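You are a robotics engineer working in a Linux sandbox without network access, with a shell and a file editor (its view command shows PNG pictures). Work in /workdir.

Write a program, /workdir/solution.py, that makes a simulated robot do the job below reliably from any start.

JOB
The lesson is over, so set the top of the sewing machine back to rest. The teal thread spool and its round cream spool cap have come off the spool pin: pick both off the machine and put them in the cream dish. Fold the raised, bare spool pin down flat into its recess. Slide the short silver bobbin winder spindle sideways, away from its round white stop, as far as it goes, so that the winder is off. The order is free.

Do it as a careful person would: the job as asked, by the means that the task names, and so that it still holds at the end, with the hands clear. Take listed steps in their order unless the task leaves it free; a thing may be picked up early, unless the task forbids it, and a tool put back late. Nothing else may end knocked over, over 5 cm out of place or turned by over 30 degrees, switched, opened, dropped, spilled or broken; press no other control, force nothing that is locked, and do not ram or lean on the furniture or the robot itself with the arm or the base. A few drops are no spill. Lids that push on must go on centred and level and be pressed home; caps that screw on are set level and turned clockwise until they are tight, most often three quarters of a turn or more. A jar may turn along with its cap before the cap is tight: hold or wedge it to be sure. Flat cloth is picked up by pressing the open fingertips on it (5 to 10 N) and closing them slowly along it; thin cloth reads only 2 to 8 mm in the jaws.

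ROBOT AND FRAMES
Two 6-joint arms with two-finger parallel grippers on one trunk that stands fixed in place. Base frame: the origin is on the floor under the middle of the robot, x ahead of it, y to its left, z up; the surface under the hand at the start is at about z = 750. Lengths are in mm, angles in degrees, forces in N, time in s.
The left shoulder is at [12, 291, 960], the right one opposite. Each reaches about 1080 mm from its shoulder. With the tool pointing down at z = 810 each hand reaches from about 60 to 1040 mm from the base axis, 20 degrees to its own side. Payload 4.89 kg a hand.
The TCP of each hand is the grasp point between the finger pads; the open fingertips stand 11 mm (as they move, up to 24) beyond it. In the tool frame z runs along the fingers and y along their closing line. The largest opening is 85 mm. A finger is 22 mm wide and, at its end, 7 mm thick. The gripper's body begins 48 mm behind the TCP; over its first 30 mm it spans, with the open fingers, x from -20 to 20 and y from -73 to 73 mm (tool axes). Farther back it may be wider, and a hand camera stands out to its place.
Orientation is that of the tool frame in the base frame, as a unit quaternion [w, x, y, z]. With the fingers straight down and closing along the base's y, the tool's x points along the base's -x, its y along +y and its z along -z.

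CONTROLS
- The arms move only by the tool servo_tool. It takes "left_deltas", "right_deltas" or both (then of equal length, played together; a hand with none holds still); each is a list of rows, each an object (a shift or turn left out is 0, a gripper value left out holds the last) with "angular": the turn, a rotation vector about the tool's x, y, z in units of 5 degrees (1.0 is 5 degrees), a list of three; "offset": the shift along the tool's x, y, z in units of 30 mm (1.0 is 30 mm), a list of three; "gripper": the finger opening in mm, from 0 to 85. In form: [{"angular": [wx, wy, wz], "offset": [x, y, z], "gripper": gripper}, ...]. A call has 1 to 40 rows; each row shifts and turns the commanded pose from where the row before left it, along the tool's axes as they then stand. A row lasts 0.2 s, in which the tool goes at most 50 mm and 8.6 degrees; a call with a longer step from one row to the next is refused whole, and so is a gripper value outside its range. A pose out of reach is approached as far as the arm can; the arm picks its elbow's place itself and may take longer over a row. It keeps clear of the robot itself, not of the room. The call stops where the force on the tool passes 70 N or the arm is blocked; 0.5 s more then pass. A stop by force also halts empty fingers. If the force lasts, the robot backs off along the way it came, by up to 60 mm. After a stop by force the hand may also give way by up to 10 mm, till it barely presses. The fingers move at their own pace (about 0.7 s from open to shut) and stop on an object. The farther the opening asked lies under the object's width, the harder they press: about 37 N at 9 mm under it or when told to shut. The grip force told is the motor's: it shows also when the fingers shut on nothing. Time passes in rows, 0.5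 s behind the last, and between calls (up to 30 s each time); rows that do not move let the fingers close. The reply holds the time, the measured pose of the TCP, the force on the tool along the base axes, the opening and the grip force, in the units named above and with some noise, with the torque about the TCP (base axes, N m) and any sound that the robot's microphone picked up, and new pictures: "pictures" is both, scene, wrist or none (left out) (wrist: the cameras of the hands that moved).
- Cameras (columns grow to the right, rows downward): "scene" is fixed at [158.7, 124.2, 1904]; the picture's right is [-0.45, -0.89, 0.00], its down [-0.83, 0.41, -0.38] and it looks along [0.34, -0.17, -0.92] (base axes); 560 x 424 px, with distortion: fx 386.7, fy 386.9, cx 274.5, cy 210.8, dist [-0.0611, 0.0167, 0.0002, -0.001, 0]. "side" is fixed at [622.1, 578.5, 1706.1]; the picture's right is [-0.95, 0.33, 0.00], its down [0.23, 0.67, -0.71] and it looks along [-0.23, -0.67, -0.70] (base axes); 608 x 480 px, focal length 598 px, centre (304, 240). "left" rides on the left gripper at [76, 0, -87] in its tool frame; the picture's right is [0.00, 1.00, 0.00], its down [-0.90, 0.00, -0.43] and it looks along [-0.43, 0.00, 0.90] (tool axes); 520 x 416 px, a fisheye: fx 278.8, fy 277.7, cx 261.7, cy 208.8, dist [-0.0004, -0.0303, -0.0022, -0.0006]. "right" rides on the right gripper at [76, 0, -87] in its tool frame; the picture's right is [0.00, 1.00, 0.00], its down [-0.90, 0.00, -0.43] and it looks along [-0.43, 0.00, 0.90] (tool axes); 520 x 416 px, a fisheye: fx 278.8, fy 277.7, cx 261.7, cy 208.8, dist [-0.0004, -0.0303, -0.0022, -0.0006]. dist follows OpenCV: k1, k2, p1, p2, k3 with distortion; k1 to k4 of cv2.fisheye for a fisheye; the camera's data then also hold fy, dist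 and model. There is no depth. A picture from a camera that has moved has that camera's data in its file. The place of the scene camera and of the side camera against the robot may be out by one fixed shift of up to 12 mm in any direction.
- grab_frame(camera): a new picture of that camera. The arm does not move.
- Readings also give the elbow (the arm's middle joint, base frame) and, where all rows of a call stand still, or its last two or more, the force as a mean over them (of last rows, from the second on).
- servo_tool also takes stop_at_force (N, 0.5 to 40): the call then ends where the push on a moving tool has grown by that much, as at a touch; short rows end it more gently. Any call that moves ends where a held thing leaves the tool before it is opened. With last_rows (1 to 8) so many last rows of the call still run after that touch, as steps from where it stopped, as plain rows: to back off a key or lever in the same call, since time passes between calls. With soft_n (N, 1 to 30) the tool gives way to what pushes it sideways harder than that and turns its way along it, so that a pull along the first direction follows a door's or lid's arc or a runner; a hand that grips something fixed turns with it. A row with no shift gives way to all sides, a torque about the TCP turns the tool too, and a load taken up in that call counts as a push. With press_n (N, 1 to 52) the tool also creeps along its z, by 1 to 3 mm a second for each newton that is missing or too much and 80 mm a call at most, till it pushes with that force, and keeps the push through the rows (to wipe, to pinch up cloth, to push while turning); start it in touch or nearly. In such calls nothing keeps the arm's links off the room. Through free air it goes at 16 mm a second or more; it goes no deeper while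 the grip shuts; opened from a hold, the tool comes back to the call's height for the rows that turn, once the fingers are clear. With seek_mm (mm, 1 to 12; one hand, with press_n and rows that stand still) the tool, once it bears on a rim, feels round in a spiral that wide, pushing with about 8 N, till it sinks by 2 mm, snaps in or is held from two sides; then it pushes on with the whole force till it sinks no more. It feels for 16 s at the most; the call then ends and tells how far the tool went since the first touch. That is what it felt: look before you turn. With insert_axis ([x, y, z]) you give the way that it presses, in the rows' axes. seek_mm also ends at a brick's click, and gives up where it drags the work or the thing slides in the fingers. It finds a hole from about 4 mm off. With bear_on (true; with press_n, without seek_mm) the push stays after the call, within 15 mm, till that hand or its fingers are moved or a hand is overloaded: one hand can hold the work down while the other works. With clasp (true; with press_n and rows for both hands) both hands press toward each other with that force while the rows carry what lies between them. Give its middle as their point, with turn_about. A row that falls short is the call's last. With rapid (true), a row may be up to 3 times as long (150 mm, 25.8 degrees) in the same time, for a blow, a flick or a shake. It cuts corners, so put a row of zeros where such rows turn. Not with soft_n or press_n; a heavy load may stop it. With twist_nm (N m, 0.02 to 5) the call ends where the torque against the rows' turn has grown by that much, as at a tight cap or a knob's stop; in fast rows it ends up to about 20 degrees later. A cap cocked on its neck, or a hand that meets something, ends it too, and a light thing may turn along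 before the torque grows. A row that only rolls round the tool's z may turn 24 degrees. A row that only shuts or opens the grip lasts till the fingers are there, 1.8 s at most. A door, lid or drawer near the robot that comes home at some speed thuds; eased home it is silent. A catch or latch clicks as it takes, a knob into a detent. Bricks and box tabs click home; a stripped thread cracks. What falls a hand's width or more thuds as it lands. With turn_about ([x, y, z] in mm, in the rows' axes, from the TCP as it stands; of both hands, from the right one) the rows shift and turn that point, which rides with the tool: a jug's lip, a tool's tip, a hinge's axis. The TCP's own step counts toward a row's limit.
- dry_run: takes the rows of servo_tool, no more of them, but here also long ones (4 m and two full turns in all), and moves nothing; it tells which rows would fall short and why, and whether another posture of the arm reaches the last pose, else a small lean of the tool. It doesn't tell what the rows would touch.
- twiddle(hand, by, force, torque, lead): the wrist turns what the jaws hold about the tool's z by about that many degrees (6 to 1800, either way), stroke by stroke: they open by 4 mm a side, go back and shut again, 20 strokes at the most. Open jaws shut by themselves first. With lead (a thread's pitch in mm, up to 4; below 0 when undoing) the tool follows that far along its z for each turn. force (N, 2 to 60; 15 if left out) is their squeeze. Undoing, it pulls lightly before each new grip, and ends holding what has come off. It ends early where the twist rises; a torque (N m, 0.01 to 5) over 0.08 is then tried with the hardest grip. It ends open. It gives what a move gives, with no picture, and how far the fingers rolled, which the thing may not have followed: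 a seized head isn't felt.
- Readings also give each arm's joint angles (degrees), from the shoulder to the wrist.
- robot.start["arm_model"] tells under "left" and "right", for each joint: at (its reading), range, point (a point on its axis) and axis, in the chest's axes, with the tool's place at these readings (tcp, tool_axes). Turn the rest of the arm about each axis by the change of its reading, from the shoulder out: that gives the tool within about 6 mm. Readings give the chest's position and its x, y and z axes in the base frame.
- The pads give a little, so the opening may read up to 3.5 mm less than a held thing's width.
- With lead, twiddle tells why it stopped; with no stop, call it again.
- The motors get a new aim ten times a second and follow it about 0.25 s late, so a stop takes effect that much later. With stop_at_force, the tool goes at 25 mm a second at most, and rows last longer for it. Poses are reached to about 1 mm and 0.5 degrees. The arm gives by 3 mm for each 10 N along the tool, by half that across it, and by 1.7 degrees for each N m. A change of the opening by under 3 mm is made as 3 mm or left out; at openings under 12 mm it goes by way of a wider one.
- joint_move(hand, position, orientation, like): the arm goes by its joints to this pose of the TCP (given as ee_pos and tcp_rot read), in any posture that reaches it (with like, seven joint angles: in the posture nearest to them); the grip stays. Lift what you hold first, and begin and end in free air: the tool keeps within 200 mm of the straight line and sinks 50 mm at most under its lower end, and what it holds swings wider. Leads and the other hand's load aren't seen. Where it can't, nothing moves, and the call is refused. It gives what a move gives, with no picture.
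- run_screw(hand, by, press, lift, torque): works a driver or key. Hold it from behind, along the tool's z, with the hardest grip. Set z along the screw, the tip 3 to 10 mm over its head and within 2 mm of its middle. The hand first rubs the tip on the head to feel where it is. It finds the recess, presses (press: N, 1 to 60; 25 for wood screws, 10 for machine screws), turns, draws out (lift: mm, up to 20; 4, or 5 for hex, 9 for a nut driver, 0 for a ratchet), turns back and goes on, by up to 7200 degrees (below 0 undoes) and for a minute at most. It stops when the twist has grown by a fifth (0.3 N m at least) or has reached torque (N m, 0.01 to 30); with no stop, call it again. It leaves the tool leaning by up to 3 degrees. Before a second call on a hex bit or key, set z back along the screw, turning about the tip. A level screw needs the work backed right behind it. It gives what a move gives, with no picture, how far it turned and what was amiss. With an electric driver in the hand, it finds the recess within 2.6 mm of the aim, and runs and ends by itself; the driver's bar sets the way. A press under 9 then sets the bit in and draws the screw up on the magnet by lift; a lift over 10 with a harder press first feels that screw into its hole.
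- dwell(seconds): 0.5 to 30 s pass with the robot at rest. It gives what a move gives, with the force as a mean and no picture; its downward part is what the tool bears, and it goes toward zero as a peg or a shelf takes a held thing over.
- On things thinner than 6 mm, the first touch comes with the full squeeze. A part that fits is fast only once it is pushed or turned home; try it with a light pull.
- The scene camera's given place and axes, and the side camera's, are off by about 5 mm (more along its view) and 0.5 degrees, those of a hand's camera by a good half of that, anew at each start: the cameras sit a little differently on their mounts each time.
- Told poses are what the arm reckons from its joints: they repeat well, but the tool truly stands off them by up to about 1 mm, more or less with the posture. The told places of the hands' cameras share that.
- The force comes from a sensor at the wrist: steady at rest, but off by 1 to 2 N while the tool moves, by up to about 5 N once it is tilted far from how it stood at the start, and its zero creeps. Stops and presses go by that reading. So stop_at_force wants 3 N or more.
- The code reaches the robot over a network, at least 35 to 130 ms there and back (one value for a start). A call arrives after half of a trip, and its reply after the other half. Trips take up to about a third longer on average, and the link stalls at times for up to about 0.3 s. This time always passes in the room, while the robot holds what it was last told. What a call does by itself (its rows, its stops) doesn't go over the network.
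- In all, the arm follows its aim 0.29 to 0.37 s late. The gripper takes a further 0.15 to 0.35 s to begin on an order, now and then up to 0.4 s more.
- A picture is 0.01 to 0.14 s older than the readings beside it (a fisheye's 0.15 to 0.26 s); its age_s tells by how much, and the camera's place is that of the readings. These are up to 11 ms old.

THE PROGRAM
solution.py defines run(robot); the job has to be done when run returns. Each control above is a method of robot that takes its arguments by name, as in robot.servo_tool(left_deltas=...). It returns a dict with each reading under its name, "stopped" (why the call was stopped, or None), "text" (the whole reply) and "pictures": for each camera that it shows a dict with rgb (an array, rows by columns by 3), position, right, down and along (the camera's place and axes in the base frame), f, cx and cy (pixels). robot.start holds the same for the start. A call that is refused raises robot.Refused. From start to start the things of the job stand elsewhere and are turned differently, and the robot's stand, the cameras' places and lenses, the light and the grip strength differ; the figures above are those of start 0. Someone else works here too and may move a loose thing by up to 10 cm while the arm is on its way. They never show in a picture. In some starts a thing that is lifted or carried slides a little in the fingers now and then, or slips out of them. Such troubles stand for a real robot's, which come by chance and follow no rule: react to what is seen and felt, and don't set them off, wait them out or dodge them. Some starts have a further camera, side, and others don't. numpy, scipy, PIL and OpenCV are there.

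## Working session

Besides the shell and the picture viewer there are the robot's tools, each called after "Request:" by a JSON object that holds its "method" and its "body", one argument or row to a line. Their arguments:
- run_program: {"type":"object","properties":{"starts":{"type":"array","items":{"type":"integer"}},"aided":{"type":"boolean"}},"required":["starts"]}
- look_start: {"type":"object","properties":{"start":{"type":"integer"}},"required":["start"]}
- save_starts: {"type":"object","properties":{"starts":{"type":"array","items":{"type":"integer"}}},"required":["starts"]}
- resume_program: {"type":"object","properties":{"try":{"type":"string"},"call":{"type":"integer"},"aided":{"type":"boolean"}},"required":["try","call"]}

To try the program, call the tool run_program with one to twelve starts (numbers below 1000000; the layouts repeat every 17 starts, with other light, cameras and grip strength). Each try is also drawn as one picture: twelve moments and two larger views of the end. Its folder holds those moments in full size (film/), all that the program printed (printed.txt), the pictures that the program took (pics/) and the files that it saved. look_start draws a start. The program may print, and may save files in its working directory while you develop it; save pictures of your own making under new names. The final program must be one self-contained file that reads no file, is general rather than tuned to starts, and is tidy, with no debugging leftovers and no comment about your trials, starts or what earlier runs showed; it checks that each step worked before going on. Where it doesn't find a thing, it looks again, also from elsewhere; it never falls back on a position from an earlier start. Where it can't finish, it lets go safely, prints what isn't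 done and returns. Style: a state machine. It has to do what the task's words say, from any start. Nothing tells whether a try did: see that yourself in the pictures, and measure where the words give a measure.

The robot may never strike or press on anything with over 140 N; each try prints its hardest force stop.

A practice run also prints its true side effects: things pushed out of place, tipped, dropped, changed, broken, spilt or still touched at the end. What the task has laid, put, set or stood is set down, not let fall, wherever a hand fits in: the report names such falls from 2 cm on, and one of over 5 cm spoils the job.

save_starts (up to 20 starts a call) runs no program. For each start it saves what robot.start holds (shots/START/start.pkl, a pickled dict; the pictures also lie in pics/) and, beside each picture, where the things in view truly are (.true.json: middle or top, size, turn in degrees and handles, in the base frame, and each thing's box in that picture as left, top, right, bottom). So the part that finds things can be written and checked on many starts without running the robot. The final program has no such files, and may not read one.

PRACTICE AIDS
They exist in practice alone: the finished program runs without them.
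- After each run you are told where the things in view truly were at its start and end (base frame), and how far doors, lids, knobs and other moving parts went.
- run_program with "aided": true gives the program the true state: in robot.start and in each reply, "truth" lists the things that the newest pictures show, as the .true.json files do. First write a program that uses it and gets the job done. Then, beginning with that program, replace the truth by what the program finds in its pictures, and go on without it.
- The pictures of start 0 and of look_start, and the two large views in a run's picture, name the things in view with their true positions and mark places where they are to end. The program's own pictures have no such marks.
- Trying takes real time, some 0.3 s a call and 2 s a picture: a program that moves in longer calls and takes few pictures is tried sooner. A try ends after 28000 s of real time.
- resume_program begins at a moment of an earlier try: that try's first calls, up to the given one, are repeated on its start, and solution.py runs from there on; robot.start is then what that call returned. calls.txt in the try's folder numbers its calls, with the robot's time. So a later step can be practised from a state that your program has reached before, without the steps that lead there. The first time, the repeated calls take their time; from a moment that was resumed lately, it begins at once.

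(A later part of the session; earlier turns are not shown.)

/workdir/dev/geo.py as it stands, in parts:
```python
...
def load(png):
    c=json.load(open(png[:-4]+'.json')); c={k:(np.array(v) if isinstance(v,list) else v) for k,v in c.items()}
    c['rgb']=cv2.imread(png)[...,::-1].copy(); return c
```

Request:
{"method": "run_program", "body": {
  "starts": [243151,456432,313082,204557,968148,854806,435585,179511]
}}

```text
start 243151: the program ran to its end; ended at 241 s after 167 calls; force stops 0; side effects: none; picture: runs/028_start243151/film.png
truly, at the start (base frame, mm): spool cap middle [628.0, 79.0, 1025.0], turned 90.0 degrees; button dish middle [394.0, 108.0, 767.0], turned 24.0 degrees; thread spool middle [626.0, 21.0, 1030.0], turned 180.0 degrees; spool pin middle [628.0, -5.0, 1080.0], turned to 80.0 degrees (shut 0.0, open 80.0); bobbin winder middle [594.0, -69.0, 1045.0], slid to 7.0 (shut 0.0, open 7.0); thread tension dial middle [558.0, 155.0, 1020.0], turned to 41.1 degrees (shut 0.0, open 110.0); winder spindle middle [594.0, -69.0, 1054.0], turned to 0.0 degrees (shut 0.0, open 360.0); stitch width dial middle [559.0, -43.0, 1020.0], turned to -0.0 degrees (shut 0.0, open 88.0); needle position dial middle [558.0, 68.0, 1020.0], turned to 24.0 degrees (shut 0.0, open 48.0); stitch length dial middle [531.0, -40.0, 984.0], turned to 100.0 degrees (shut 0.0, open 200.0); handwheel middle [604.0, -153.0, 987.0], turned to -0.0 degrees (shut 0.0, open 360.0); carrying handle middle [641.0, 57.0, 1040.0], turned to -0.0 degrees (shut 0.0, open 90.0); stitch selector dial middle [531.0, -71.0, 904.0], turned to 60.0 degrees (shut 0.0, open 180.0); reverse lever middle [532.0, -23.0, 910.0], slid to -0.0 (shut 0.0, open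 20.0)
truly, at the end (base frame, mm): spool cap middle [415.0, 109.0, 764.0], turned 95.0 degrees; button dish middle [394.0, 108.0, 767.0], turned 25.0 degrees; thread spool middle [381.0, 109.0, 769.0], turned 0.0 degrees; spool pin middle [628.0, 27.0, 1042.0], turned to -0.0 degrees (shut 0.0, open 80.0); bobbin winder middle [594.0, -62.0, 1045.0], slid to 0.0 (shut 0.0, open 7.0); needle position dial middle [558.0, 68.0, 1020.0], turned to 24.0 degrees (shut 0.0, open 48.0); winder spindle middle [594.0, -62.0, 1054.0], turned to 0.2 degrees (shut 0.0, open 360.0); stitch width dial middle [559.0, -43.0, 1020.0], turned to -0.0 degrees (shut 0.0, open 88.0); thread tension dial middle [558.0, 155.0, 1020.0], turned to 41.1 degrees (shut 0.0, open 110.0); carrying handle middle [641.0, 57.0, 1040.0], turned to -0.0 degrees (shut 0.0, open 90.0); stitch length dial middle [531.0, -40.0, 984.0], turned to 100.0 degrees (shut 0.0, open 200.0); thread take-up lever middle [541.0, 201.0, 1022.0], slid to 0.2 (shut 0.0, open 34.0); reverse lever middle [532.0, -23.0, 910.0], slid to -0.0 (shut 0.0, open 20.0); handwheel middle [604.0, -153.0, 987.0], turned to -0.0 degrees (shut 0.0, open 360.0); stitch selector dial middle [531.0, -71.0, 904.0], turned to 60.0 degrees (shut 0.0, open 180.0); sewing machine middle [600.0, 50.0, 902.0], turned -90.0 degrees
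truly, parts that move: spool pin turns from 0 (shut) to 80 (open) degrees: 80 at the start, -0 to 80 on the way, -0 at the end; bobbin winder slides from 0 (shut) to 7 (open) mm: 7 at the start, -0 to 7 on the way, 0 at the end; thread tension dial turns from 0 (shut) to 110 (open) degrees: 41.1 at the start, 41.1 to 41.1 on the way, 41.1 at the end; winder spindle turns from 0 (shut) to 360 (open) degrees: 0 at the start, 0 to 0.2 on the way, 0.2 at the end; stitch width dial turns from 0 (shut) to 88 (open) degrees: -0 at the start, -0 to -0 on the way, -0 at the end; needle position dial turns from 0 (shut) to 48 (open) degrees: 24 at the start, 24 to 24 on the way, 24 at the end; stitch length dial turns from 0 (shut) to 200 (open) degrees: 100 at the start, 100 to 100 on the way, 100 at the end; handwheel turns from 0 (shut) to 360 (open) degrees: -0 at the start, -0 to -0 on the way, -0 at the end
All done.

start 456432: the program ran to its end; ended at 240 s after 169 calls; force stops 0; side effects: none; picture: runs/028_start456432/film.png
truly, at the start (base frame, mm): spool cap middle [678.0, 129.0, 1025.0], turned 90.0 degrees; button dish middle [451.0, -24.0, 767.0], turned 55.0 degrees; thread spool middle [676.0, 71.0, 1030.0], turned 180.0 degrees; spool pin middle [678.0, 45.0, 1080.0], turned to 80.0 degrees (shut 0.0, open 80.0); thread tension dial middle [608.0, 205.0, 1020.0], turned to 41.1 degrees (shut 0.0, open 110.0); needle position dial middle [608.0, 118.0, 1020.0], turned to 24.0 degrees (shut 0.0, open 48.0); winder spindle middle [644.0, -19.0, 1054.0], turned to 0.0 degrees (shut 0.0, open 360.0); stitch width dial middle [609.0, 7.0, 1020.0], turned to -0.0 degrees (shut 0.0, open 88.0); stitch length dial middle [581.0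, 10.0, 984.0], turned to 100.0 degrees (shut 0.0, open 200.0); carrying handle middle [691.0, 107.0, 1040.0], turned to -0.0 degrees (shut 0.0, open 90.0); handwheel middle [654.0, -103.0, 987.0], turned to -0.0 degrees (shut 0.0, open 360.0)
truly, at the end (base frame, mm): spool cap middle [472.0, -24.0, 764.0], turned 102.0 degrees; button dish middle [451.0, -24.0, 767.0], turned 55.0 degrees; thread spool middle [438.0, -24.0, 770.0], turned -179.0 degrees; spool pin middle [678.0, 77.0, 1042.0], turned to -0.0 degrees (shut 0.0, open 80.0); bobbin winder middle [644.0, -12.0, 1045.0], slid to 0.0 (shut 0.0, open 7.0); needle position dial middle [608.0, 118.0, 1020.0], turned to 24.0 degrees (shut 0.0, open 48.0); winder spindle middle [644.0, -12.0, 1054.0], turned to 0.2 degrees (shut 0.0, open 360.0); stitch width dial middle [609.0, 7.0, 1020.0], turned to -0.0 degrees (shut 0.0, open 88.0); thread tension dial middle [608.0, 205.0, 1020.0], turned to 41.1 degrees (shut 0.0, open 110.0); carrying handle middle [691.0, 107.0, 1040.0], turned to -0.0 degrees (shut 0.0, open 90.0); stitch length dial middle [581.0, 10.0, 984.0], turned to 100.0 degrees (shut 0.0, open 200.0); thread take-up lever middle [591.0, 251.0, 1022.0], slid to 0.2 (shut 0.0, open 34.0); reverse lever middle [582.0, 27.0, 910.0], slid to -0.0 (shut 0.0, open 20.0); handwheel middle [654.0, -103.0, 987.0], turned to -0.0 degrees (shut 0.0, open 360.0); stitch selector dial middle [581.0, -21.0, 904.0], turned to 60.0 degrees (shut 0.0, open 180.0); sewing machine middle [650.0, 100.0, 902.0], turned -90.0 degrees
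truly, parts that move: spool pin turns from 0 (shut) to 80 (open) degrees: 80 at the start, -0 to 80 on the way, -0 at the end; thread tension dial turns from 0 (shut) to 110 (open) degrees: 41.1 at the start, 41.1 to 41.1 on the way, 41.1 at the end; needle position dial turns from 0 (shut) to 48 (open) degrees: 24 at the start, 24 to 24 on the way, 24 at the end; winder spindle turns from 0 (shut) to 360 (open) degrees: 0 at the start, 0 to 0.2 on the way, 0.2 at the end; stitch width dial turns from 0 (shut) to 88 (open) degrees: -0 at the start, -0 to -0 on the way, -0 at the end; stitch length dial turns from 0 (shut) to 200 (open) degrees: 100 at the start, 100 to 100 on the way, 100 at the end; carrying handle turns from 0 (shut) to 90 (open) degrees: -0 at the start, -0 to -0 on the way, -0 at the end; handwheel turns from 0 (shut) to 360 (open) degrees: -0 at the start, -0 to -0 on the way, -0 at the end
All done.

start 313082: the program ran to its end; ended at 252 s after 164 calls; force stops 0; side effects: none; picture: runs/028_start313082/film.png
truly, at the start (base frame, mm): spool cap middle [728.0, 79.0, 1025.0], turned 90.0 degrees; button dish middle [524.0, -20.0, 767.0], turned -11.0 degrees; thread spool middle [726.0, 21.0, 1031.0], turned 180.0 degrees; spool pin middle [728.0, -5.0, 1080.0], turned to 80.0 degrees (shut 0.0, open 80.0); bobbin winder middle [694.0, -69.0, 1045.0], slid to 7.0 (shut 0.0, open 7.0); thread tension dial middle [658.0, 155.0, 1020.0], turned to 41.1 degrees (shut 0.0, open 110.0); needle position dial middle [658.0, 68.0, 1020.0], turned to 24.0 degrees (shut 0.0, open 48.0)
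truly, at the end (base frame, mm): spool cap middle [545.0, -19.0, 764.0], turned 94.0 degrees; button dish middle [524.0, -20.0, 767.0], turned -11.0 degrees; thread spool middle [509.0, -20.0, 770.0], turned 0.0 degrees; spool pin middle [728.0, 27.0, 1042.0], turned to -0.0 degrees (shut 0.0, open 80.0); bobbin winder middle [694.0, -63.0, 1045.0], slid to 0.0 (shut 0.0, open 7.0); needle position dial middle [659.0, 68.0, 1020.0], turned to 24.0 degrees (shut 0.0, open 48.0); winder spindle middle [694.0, -63.0, 1054.0], turned to 1.8 degrees (shut 0.0, open 360.0); stitch width dial middle [659.0, -43.0, 1020.0], turned to -0.0 degrees (shut 0.0, open 88.0); thread tension dial middle [658.0, 155.0, 1020.0], turned to 41.1 degrees (shut 0.0, open 110.0); carrying handle middle [741.0, 57.0, 1040.0], turned to -0.0 degrees (shut 0.0, open 90.0); stitch length dial middle [631.0, -40.0, 984.0], turned to 100.0 degrees (shut 0.0, open 200.0); thread take-up lever middle [641.0, 201.0, 1022.0], slid to 0.2 (shut 0.0, open 34.0); reverse lever middle [632.0, -23.0, 910.0], slid to -0.0 (shut 0.0, open 20.0); handwheel middle [705.0, -153.0, 987.0], turned to 0.0 degrees (shut 0.0, open 360.0); stitch selector dial middle [631.0, -71.0, 904.0], turned to 60.0 degrees (shut 0.0, open 180.0); sewing machine middle [700.0, 50.0, 902.0], turned -90.0 degrees
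truly, parts that move: spool pin turns from 0 (shut) to 80 (open) degrees: 80 at the start, -0 to 80 on the way, -0 at the end; bobbin winder slides from 0 (shut) to 7 (open) mm: 7 at the start, -0 to 7 on the way, 0 at the end; thread tension dial turns from 0 (shut) to 110 (open) degrees: 41.1 at the start, 41.1 to 41.1 on the way, 41.1 at the end; needle position dial turns from 0 (shut) to 48 (open) degrees: 24 at the start, 24 to 24 on the way, 24 at the end; carrying handle turns from 0 (shut) to 90 (open) degrees: -0 at the start, -0 to -0 on the way, -0 at the end; winder spindle turns from 0 (shut) to 360 (open) degrees: 0 at the start, 0 to 1.8 on the way, 1.8 at the end; stitch width dial turns from 0 (shut) to 88 (open) degrees: -0 at the start, -0 to -0 on the way, -0 at the end; stitch length dial turns from 0 (shut) to 200 (open) degrees: 100 at the start, 100 to 100 on the way, 100 at the end
All done.

start 204557: the program ran to its end; ended at 241 s after 172 calls; force stops 0; side effects: none; picture: runs/028_start204557/film.png
truly, at the start (base frame, mm): spool cap middle [628.0, 79.0, 1025.0], turned 90.0 degrees; button dish middle [404.0, -2.0, 767.0], turned -124.0 degrees; thread spool middle [626.0, 21.0, 1030.0], turned 180.0 degrees; spool pin middle [628.0, -5.0, 1080.0], turned to 80.0 degrees (shut 0.0, open 80.0); winder spindle middle [594.0, -69.0, 1054.0], turned to 0.0 degrees (shut 0.0, open 360.0); stitch width dial middle [559.0, -43.0, 1020.0], turned to -0.0 degrees (shut 0.0, open 88.0); stitch length dial middle [531.0, -40.0, 984.0], turned to 100.0 degrees (shut 0.0, open 200.0); thread tension dial middle [558.0, 155.0, 1020.0], turned to 41.1 degrees (shut 0.0, open 110.0); needle position dial middle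 [558.0, 68.0, 1020.0], turned to 24.0 degrees (shut 0.0, open 48.0); handwheel middle [604.0, -153.0, 987.0], turned to -0.0 degrees (shut 0.0, open 360.0); carrying handle middle [641.0, 57.0, 1040.0], turned to -0.0 degrees (shut 0.0, open 90.0); stitch selector dial middle [531.0, -71.0, 904.0], turned to 60.0 degrees (shut 0.0, open 180.0); reverse lever middle [532.0, -23.0, 910.0], slid to -0.0 (shut 0.0, open 20.0)
truly, at the end (base frame, mm): spool cap middle [424.0, -1.0, 764.0], turned 91.0 degrees; button dish middle [404.0, -2.0, 767.0], turned -124.0 degrees; thread spool middle [388.0, -2.0, 770.0], turned -180.0 degrees; spool pin middle [628.0, 27.0, 1042.0], turned to -0.0 degrees (shut 0.0, open 80.0); bobbin winder middle [594.0, -62.0, 1045.0], slid to 0.0 (shut 0.0, open 7.0); needle position dial middle [558.0, 68.0, 1020.0], turned to 24.0 degrees (shut 0.0, open 48.0); winder spindle middle [594.0, -62.0, 1054.0], turned to 1.3 degrees (shut 0.0, open 360.0); stitch width dial middle [559.0, -43.0, 1020.0], turned to -0.0 degrees (shut 0.0, open 88.0); thread tension dial middle [558.0, 155.0, 1020.0], turned to 41.1 degrees (shut 0.0, open 110.0); carrying handle middle [641.0, 57.0, 1040.0], turned to -0.0 degrees (shut 0.0, open 90.0); stitch length dial middle [531.0, -40.0, 984.0], turned to 100.0 degrees (shut 0.0, open 200.0); thread take-up lever middle [541.0, 201.0, 1022.0], slid to 0.2 (shut 0.0, open 34.0); reverse lever middle [532.0, -23.0, 910.0], slid to -0.0 (shut 0.0, open 20.0); handwheel middle [604.0, -153.0, 987.0], turned to -0.0 degrees (shut 0.0, open 360.0); stitch selector dial middle [531.0, -71.0, 904.0], turned to 60.0 degrees (shut 0.0, open 180.0); sewing machine middle [600.0, 50.0, 902.0], turned -90.0 degrees
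truly, parts that move: spool pin turns from 0 (shut) to 80 (open) degrees: 80 at the start, -0 to 80 on the way, -0 at the end; winder spindle turns from 0 (shut) to 360 (open) degrees: 0 at the start, 0 to 1.3 on the way, 1.3 at the end; stitch width dial turns from 0 (shut) to 88 (open) degrees: -0 at the start, -0 to -0 on the way, -0 at the end; stitch length dial turns from 0 (shut) to 200 (open) degrees: 100 at the start, 100 to 100 on the way, 100 at the end; thread tension dial turns from 0 (shut) to 110 (open) degrees: 41.1 at the start, 41.1 to 41.1 on the way, 41.1 at the end; needle position dial turns from 0 (shut) to 48 (open) degrees: 24 at the start, 24 to 24 on the way, 24 at the end; handwheel turns from 0 (shut) to 360 (open) degrees: -0 at the start, -0 to -0 on the way, -0 at the end; carrying handle turns from 0 (shut) to 90 (open) degrees: -0 at the start, -0 to -0 on the way, -0 at the end
All done.

start 968148: the program ran to its end; ended at 252 s after 168 calls; force stops 0; side effects: none; picture: runs/028_start968148/film.png
truly, at the start (base frame, mm): spool cap middle [628.0, 79.0, 1025.0], turned 90.0 degrees; button dish middle [405.0, 112.0, 767.0], turned -129.0 degrees; thread spool middle [626.0, 21.0, 1030.0], turned 180.0 degrees; spool pin middle [628.0, -5.0, 1080.0], turned to 80.0 degrees (shut 0.0, open 80.0); winder spindle middle [594.0, -69.0, 1054.0], turned to 0.0 degrees (shut 0.0, open 360.0); stitch width dial middle [559.0, -42.0, 1020.0], turned to -0.0 degrees (shut 0.0, open 88.0); thread tension dial middle [558.0, 155.0, 1020.0], turned to 41.1 degrees (shut 0.0, open 110.0); stitch length dial middle [531.0, -40.0, 984.0], turned to 100.0 degrees (shut 0.0, open 200.0); needle position dial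 middle [558.0, 68.0, 1020.0], turned to 24.0 degrees (shut 0.0, open 48.0); handwheel middle [604.0, -153.0, 987.0], turned to -0.0 degrees (shut 0.0, open 360.0); carrying handle middle [641.0, 58.0, 1040.0], turned to -0.0 degrees (shut 0.0, open 90.0)
truly, at the end (base frame, mm): spool cap middle [425.0, 112.0, 764.0], turned 100.0 degrees; button dish middle [405.0, 112.0, 767.0], turned -129.0 degrees; thread spool middle [390.0, 112.0, 770.0], turned 0.0 degrees; spool pin middle [628.0, 27.0, 1042.0], turned to -0.0 degrees (shut 0.0, open 80.0); bobbin winder middle [594.0, -62.0, 1045.0], slid to 0.0 (shut 0.0, open 7.0); needle position dial middle [558.0, 68.0, 1020.0], turned to 24.0 degrees (shut 0.0, open 48.0); winder spindle middle [594.0, -62.0, 1054.0], turned to 0.8 degrees (shut 0.0, open 360.0); stitch width dial middle [559.0, -42.0, 1020.0], turned to -0.0 degrees (shut 0.0, open 88.0); thread tension dial middle [558.0, 155.0, 1020.0], turned to 41.1 degrees (shut 0.0, open 110.0); carrying handle middle [641.0, 58.0, 1040.0], turned to -0.0 degrees (shut 0.0, open 90.0); stitch length dial middle [531.0, -40.0, 984.0], turned to 100.0 degrees (shut 0.0, open 200.0); thread take-up lever middle [541.0, 201.0, 1022.0], slid to 0.2 (shut 0.0, open 34.0); reverse lever middle [532.0, -23.0, 910.0], slid to -0.0 (shut 0.0, open 20.0); handwheel middle [605.0, -153.0, 987.0], turned to -0.0 degrees (shut 0.0, open 360.0); stitch selector dial middle [531.0, -71.0, 904.0], turned to 60.0 degrees (shut 0.0, open 180.0); sewing machine middle [600.0, 50.0, 902.0], turned -90.0 degrees
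truly, parts that move: spool pin turns from 0 (shut) to 80 (open) degrees: 80 at the start, -0 to 80 on the way, -0 at the end; winder spindle turns from 0 (shut) to 360 (open) degrees: 0 at the start, 0 to 0.9 on the way, 0.8 at the end; stitch width dial turns from 0 (shut) to 88 (open) degrees: -0 at the start, -0 to -0 on the way, -0 at the end; thread tension dial turns from 0 (shut) to 110 (open) degrees: 41.1 at the start, 41.1 to 41.1 on the way, 41.1 at the end; stitch length dial turns from 0 (shut) to 200 (open) degrees: 100 at the start, 100 to 100 on the way, 100 at the end; needle position dial turns from 0 (shut) to 48 (open) degrees: 24 at the start, 24 to 24 on the way, 24 at the end; handwheel turns from 0 (shut) to 360 (open) degrees: -0 at the start, -0 to -0 on the way, -0 at the end; carrying handle turns from 0 (shut) to 90 (open) degrees: -0 at the start, -0 to -0 on the way, -0 at the end
All done.

start 854806: the program ran to its end; ended at 252 s after 171 calls; force stops 0; side effects: none; picture: runs/028_start854806/film.png
truly, at the start (base frame, mm): spool cap middle [678.0, 29.0, 1025.0], turned 90.0 degrees; button dish middle [479.0, -56.0, 767.0], turned 101.0 degrees; thread spool middle [676.0, -29.0, 1031.0], turned 180.0 degrees; spool pin middle [678.0, -55.0, 1080.0], turned to 80.0 degrees (shut 0.0, open 80.0); winder spindle middle [644.0, -119.0, 1054.0], turned to 0.0 degrees (shut 0.0, open 360.0); stitch width dial middle [609.0, -93.0, 1020.0], turned to -0.0 degrees (shut 0.0, open 88.0); stitch length dial middle [581.0, -90.0, 984.0], turned to 100.0 degrees (shut 0.0, open 200.0); thread tension dial middle [608.0, 105.0, 1020.0], turned to 41.1 degrees (shut 0.0, open 110.0); handwheel middle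 [654.0, -203.0, 987.0], turned to -0.0 degrees (shut 0.0, open 360.0); needle position dial middle [608.0, 18.0, 1020.0], turned to 24.0 degrees (shut 0.0, open 48.0); carrying handle middle [691.0, 7.0, 1040.0], turned to -0.0 degrees (shut 0.0, open 90.0); stitch selector dial middle [581.0, -121.0, 904.0], turned to 60.0 degrees (shut 0.0, open 180.0)
truly, at the end (base frame, mm): spool cap middle [499.0, -57.0, 764.0], turned 103.0 degrees; button dish middle [479.0, -56.0, 767.0], turned 101.0 degrees; thread spool middle [465.0, -58.0, 770.0], turned 2.0 degrees; spool pin middle [678.0, -23.0, 1042.0], turned to -0.0 degrees (shut 0.0, open 80.0); bobbin winder middle [644.0, -112.0, 1045.0], slid to 0.0 (shut 0.0, open 7.0); needle position dial middle [608.0, 18.0, 1020.0], turned to 24.0 degrees (shut 0.0, open 48.0); winder spindle middle [644.0, -112.0, 1054.0], turned to 0.4 degrees (shut 0.0, open 360.0); stitch width dial middle [609.0, -93.0, 1020.0], turned to -0.0 degrees (shut 0.0, open 88.0); thread tension dial middle [608.0, 105.0, 1020.0], turned to 41.1 degrees (shut 0.0, open 110.0); carrying handle middle [691.0, 7.0, 1040.0], turned to -0.0 degrees (shut 0.0, open 90.0); stitch length dial middle [581.0, -90.0, 984.0], turned to 100.0 degrees (shut 0.0, open 200.0); thread take-up lever middle [591.0, 151.0, 1022.0], slid to 0.2 (shut 0.0, open 34.0); reverse lever middle [582.0, -73.0, 910.0], slid to -0.0 (shut 0.0, open 20.0); handwheel middle [654.0, -203.0, 987.0], turned to 0.0 degrees (shut 0.0, open 360.0); stitch selector dial middle [581.0, -121.0, 904.0], turned to 60.0 degrees (shut 0.0, open 180.0); sewing machine middle [650.0, 0.0, 902.0], turned -90.0 degrees
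truly, parts that move: spool pin turns from 0 (shut) to 80 (open) degrees: 80 at the start, -0 to 80 on the way, -0 at the end; winder spindle turns from 0 (shut) to 360 (open) degrees: 0 at the start, 0 to 0.4 on the way, 0.4 at the end; stitch width dial turns from 0 (shut) to 88 (open) degrees: -0 at the start, -0 to -0 on the way, -0 at the end; stitch length dial turns from 0 (shut) to 200 (open) degrees: 100 at the start, 100 to 100 on the way, 100 at the end; thread tension dial turns from 0 (shut) to 110 (open) degrees: 41.1 at the start, 41.1 to 41.1 on the way, 41.1 at the end; handwheel turns from 0 (shut) to 360 (open) degrees: -0 at the start, -0 to -0 on the way, 0 at the end; needle position dial turns from 0 (shut) to 48 (open) degrees: 24 at the start, 24 to 24 on the way, 24 at the end; carrying handle turns from 0 (shut) to 90 (open) degrees: -0 at the start, -0 to -0 on the way, -0 at the end
All done.

start 435585: the program ran to its end; ended at 249 s after 168 calls; force stops 0; side effects: none; picture: runs/028_start435585/film.png
truly, at the start (base frame, mm): spool cap middle [678.0, 79.0, 1025.0], turned 90.0 degrees; button dish middle [480.0, 191.0, 767.0], turned 93.0 degrees; thread spool middle [676.0, 21.0, 1030.0], turned 180.0 degrees; spool pin middle [678.0, -5.0, 1080.0], turned to 80.0 degrees (shut 0.0, open 80.0); thread tension dial middle [608.0, 155.0, 1020.0], turned to 41.1 degrees (shut 0.0, open 110.0); needle position dial middle [608.0, 68.0, 1020.0], turned to 24.0 degrees (shut 0.0, open 48.0); winder spindle middle [644.0, -69.0, 1054.0], turned to 0.0 degrees (shut 0.0, open 360.0); stitch width dial middle [609.0, -43.0, 1020.0], turned to -0.0 degrees (shut 0.0, open 88.0); stitch length dial middle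 [581.0, -40.0, 984.0], turned to 100.0 degrees (shut 0.0, open 200.0); carrying handle middle [691.0, 57.0, 1040.0], turned to -0.0 degrees (shut 0.0, open 90.0); handwheel middle [654.0, -153.0, 987.0], turned to -0.0 degrees (shut 0.0, open 360.0)
truly, at the end (base frame, mm): spool cap middle [500.0, 192.0, 764.0], turned 102.0 degrees; button dish middle [480.0, 191.0, 767.0], turned 93.0 degrees; thread spool middle [464.0, 192.0, 770.0], turned 0.0 degrees; spool pin middle [678.0, 27.0, 1042.0], turned to -0.0 degrees (shut 0.0, open 80.0); bobbin winder middle [644.0, -63.0, 1045.0], slid to 0.0 (shut 0.0, open 7.0); needle position dial middle [609.0, 68.0, 1020.0], turned to 24.0 degrees (shut 0.0, open 48.0); winder spindle middle [644.0, -63.0, 1054.0], turned to 1.6 degrees (shut 0.0, open 360.0); stitch width dial middle [609.0, -43.0, 1020.0], turned to -0.0 degrees (shut 0.0, open 88.0); thread tension dial middle [608.0, 155.0, 1020.0], turned to 41.1 degrees (shut 0.0, open 110.0); carrying handle middle [691.0, 57.0, 1040.0], turned to -0.0 degrees (shut 0.0, open 90.0); stitch length dial middle [581.0, -40.0, 984.0], turned to 100.0 degrees (shut 0.0, open 200.0); thread take-up lever middle [591.0, 201.0, 1022.0], slid to 0.2 (shut 0.0, open 34.0); reverse lever middle [582.0, -23.0, 910.0], slid to -0.0 (shut 0.0, open 20.0); handwheel middle [655.0, -153.0, 987.0], turned to -0.0 degrees (shut 0.0, open 360.0); stitch selector dial middle [581.0, -71.0, 904.0], turned to 60.0 degrees (shut 0.0, open 180.0); sewing machine middle [650.0, 50.0, 902.0], turned -90.0 degrees
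truly, parts that move: spool pin turns from 0 (shut) to 80 (open) degrees: 80 at the start, -0 to 80 on the way, -0 at the end; thread tension dial turns from 0 (shut) to 110 (open) degrees: 41.1 at the start, 41.1 to 41.1 on the way, 41.1 at the end; needle position dial turns from 0 (shut) to 48 (open) degrees: 24 at the start, 24 to 24 on the way, 24 at the end; winder spindle turns from 0 (shut) to 360 (open) degrees: 0 at the start, 0 to 1.7 on the way, 1.6 at the end; stitch width dial turns from 0 (shut) to 88 (open) degrees: -0 at the start, -0 to -0 on the way, -0 at the end; stitch length dial turns from 0 (shut) to 200 (open) degrees: 100 at the start, 100 to 100 on the way, 100 at the end; carrying handle turns from 0 (shut) to 90 (open) degrees: -0 at the start, -0 to -0 on the way, -0 at the end; handwheel turns from 0 (shut) to 360 (open) degrees: -0 at the start, -0 to -0 on the way, -0 at the end
All done.

start 179511: the program ran to its end; ended at 246 s after 171 calls; force stops 0; side effects: none; picture: runs/028_start179511/film.png
truly, at the start (base frame, mm): spool cap middle [728.0, 129.0, 1025.0], turned 90.0 degrees; button dish middle [499.0, -86.0, 767.0], turned 81.0 degrees; thread spool middle [726.0, 71.0, 1030.0], turned 180.0 degrees; spool pin middle [728.0, 45.0, 1080.0], turned to 80.0 degrees (shut 0.0, open 80.0); needle position dial middle [658.0, 118.0, 1020.0], turned to 24.0 degrees (shut 0.0, open 48.0); thread tension dial middle [658.0, 205.0, 1020.0], turned to 41.1 degrees (shut 0.0, open 110.0); stitch width dial middle [659.0, 7.0, 1020.0], turned to -0.0 degrees (shut 0.0, open 88.0); stitch length dial middle [631.0, 10.0, 984.0], turned to 100.0 degrees (shut 0.0, open 200.0); winder spindle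 middle [694.0, -19.0, 1054.0], turned to 0.0 degrees (shut 0.0, open 360.0)
truly, at the end (base frame, mm): spool cap middle [519.0, -86.0, 764.0], turned 96.0 degrees; button dish middle [500.0, -86.0, 767.0], turned 81.0 degrees; thread spool middle [483.0, -86.0, 770.0], turned 0.0 degrees; spool pin middle [728.0, 77.0, 1042.0], turned to -0.0 degrees (shut 0.0, open 80.0); bobbin winder middle [694.0, -13.0, 1045.0], slid to 0.0 (shut 0.0, open 7.0); needle position dial middle [659.0, 118.0, 1020.0], turned to 24.0 degrees (shut 0.0, open 48.0); winder spindle middle [694.0, -13.0, 1054.0], turned to 0.8 degrees (shut 0.0, open 360.0); stitch width dial middle [659.0, 7.0, 1020.0], turned to -0.0 degrees (shut 0.0, open 88.0); thread tension dial middle [658.0, 205.0, 1020.0], turned to 41.1 degrees (shut 0.0, open 110.0); carrying handle middle [741.0, 107.0, 1040.0], turned to -0.0 degrees (shut 0.0, open 90.0); stitch length dial middle [631.0, 10.0, 984.0], turned to 100.0 degrees (shut 0.0, open 200.0); thread take-up lever middle [641.0, 251.0, 1022.0], slid to 0.2 (shut 0.0, open 34.0); reverse lever middle [632.0, 27.0, 910.0], slid to -0.0 (shut 0.0, open 20.0); handwheel middle [705.0, -103.0, 987.0], turned to 0.0 degrees (shut 0.0, open 360.0); stitch selector dial middle [631.0, -21.0, 904.0], turned to 60.0 degrees (shut 0.0, open 180.0); sewing machine middle [700.0, 100.0, 902.0], turned -90.0 degrees
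truly, parts that move: spool pin turns from 0 (shut) to 80 (open) degrees: 80 at the start, -0 to 80 on the way, -0 at the end; needle position dial turns from 0 (shut) to 48 (open) degrees: 24 at the start, 24 to 24 on the way, 24 at the end; thread tension dial turns from 0 (shut) to 110 (open) degrees: 41.1 at the start, 41.1 to 41.1 on the way, 41.1 at the end; stitch width dial turns from 0 (shut) to 88 (open) degrees: -0 at the start, -0 to -0 on the way, -0 at the end; stitch length dial turns from 0 (shut) to 200 (open) degrees: 100 at the start, 100 to 100 on the way, 100 at the end; winder spindle turns from 0 (shut) to 360 (open) degrees: 0 at the start, 0 to 0.9 on the way, 0.8 at the end; carrying handle turns from 0 (shut) to 90 (open) degrees: -0 at the start, -0 to -0 on the way, -0 at the end; handwheel turns from 0 (shut) to 360 (open) degrees: -0 at the start, -0 to -0 on the way, 0 at the end
All done.
```

```bash
cd /workdir; python - <<'EOF'
import glob,json
from PIL import Image,ImageDraw
ds=sorted(glob.glob('runs/02[78]_*'))
W=Image.new('RGB',(3*520,6*190))
for i,d in enumerate(ds):
    ps=sorted(glob.glob(d+'/pics/*_left.png'))
    low=[p for p in ps if json.load(open(p[:-3]+'json'))['position'][2]<1050]
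    a=Image.open(low[-1]).convert('RGB').crop((110,60,330,280)).resize((190,190))
    b=Image.open(ps[-1]).convert('RGB').crop((90,20,460,233)).resize((330,190))
    x,y=520*(i%3),190*(i//3); W.paste(a,(x,y)); W.paste(b,(x+190,y)); ImageDraw.Draw(W).text((x+3,y+3),d.split('start')[1],fill=(255,255,0))
W.save('dev/final_ends.png')
EOF
cat runs/02[78]_*/printed.txt | sort | uniq -c; md5sum solution.py runs/028_start179511/solution.py
```

```text
     17 All done.
1c85649068fbc191bceff04bc0c91f9a  solution.py
1c85649068fbc191bceff04bc0c91f9a  runs/028_start179511/solution.py
```

View /workdir/dev/final_ends.png

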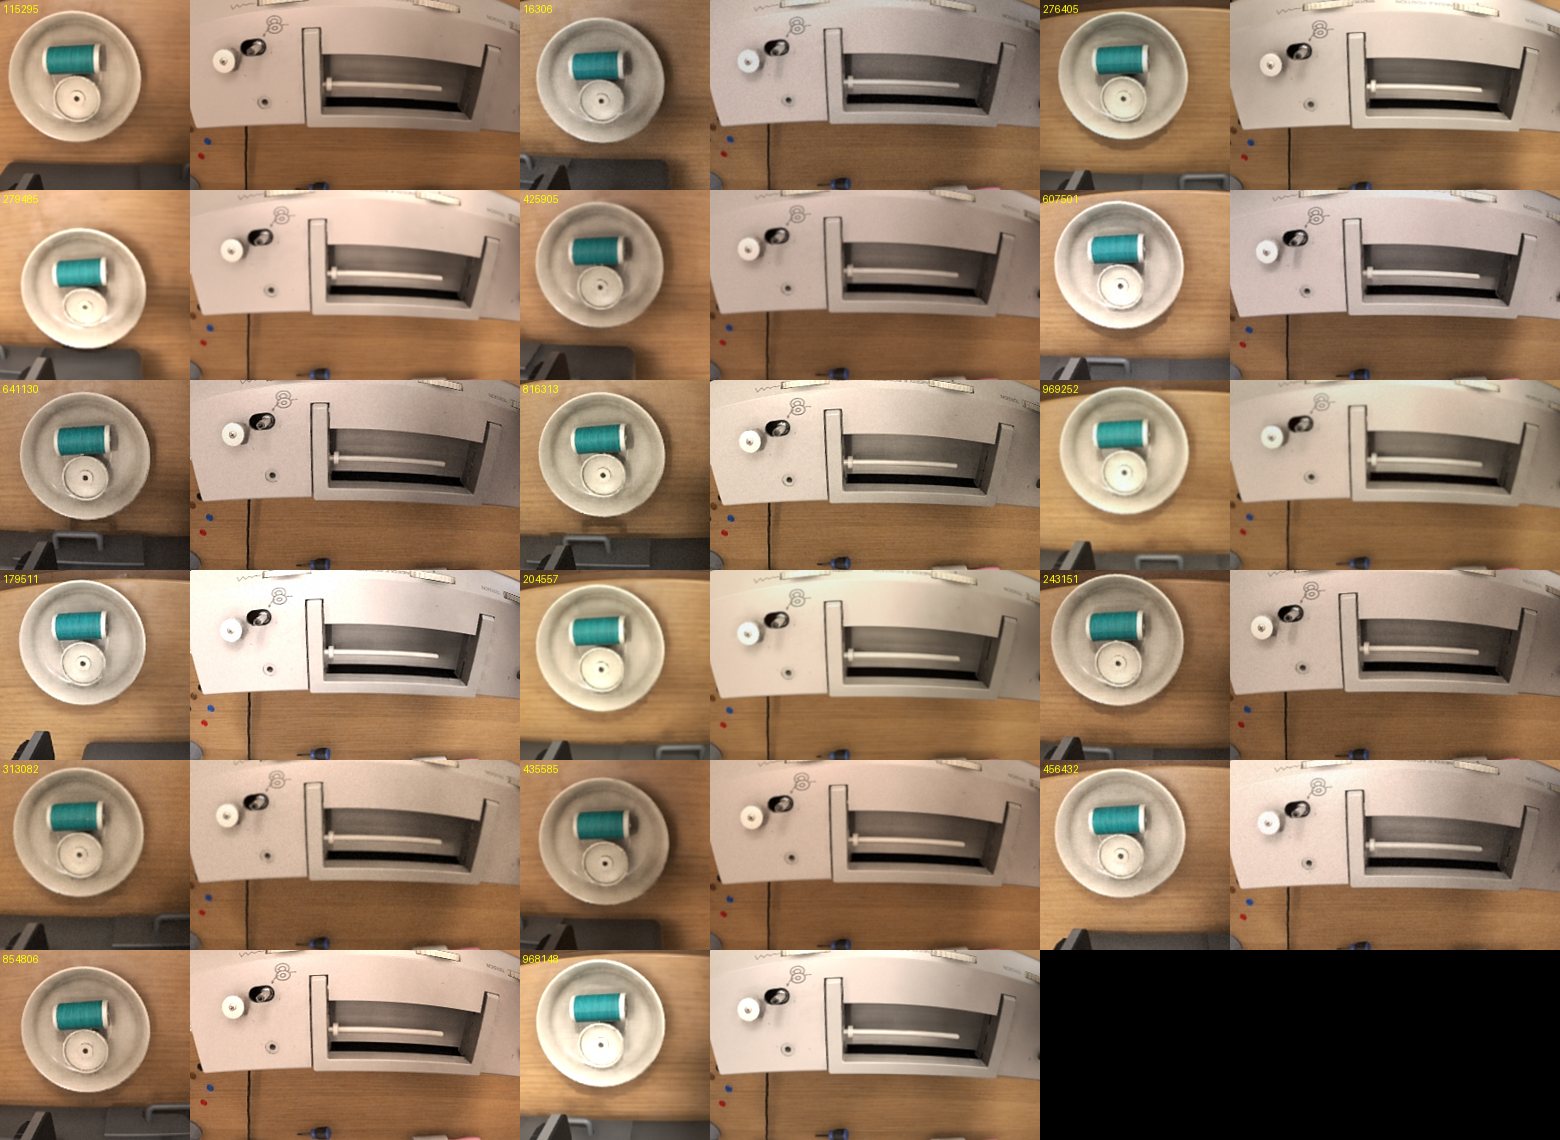

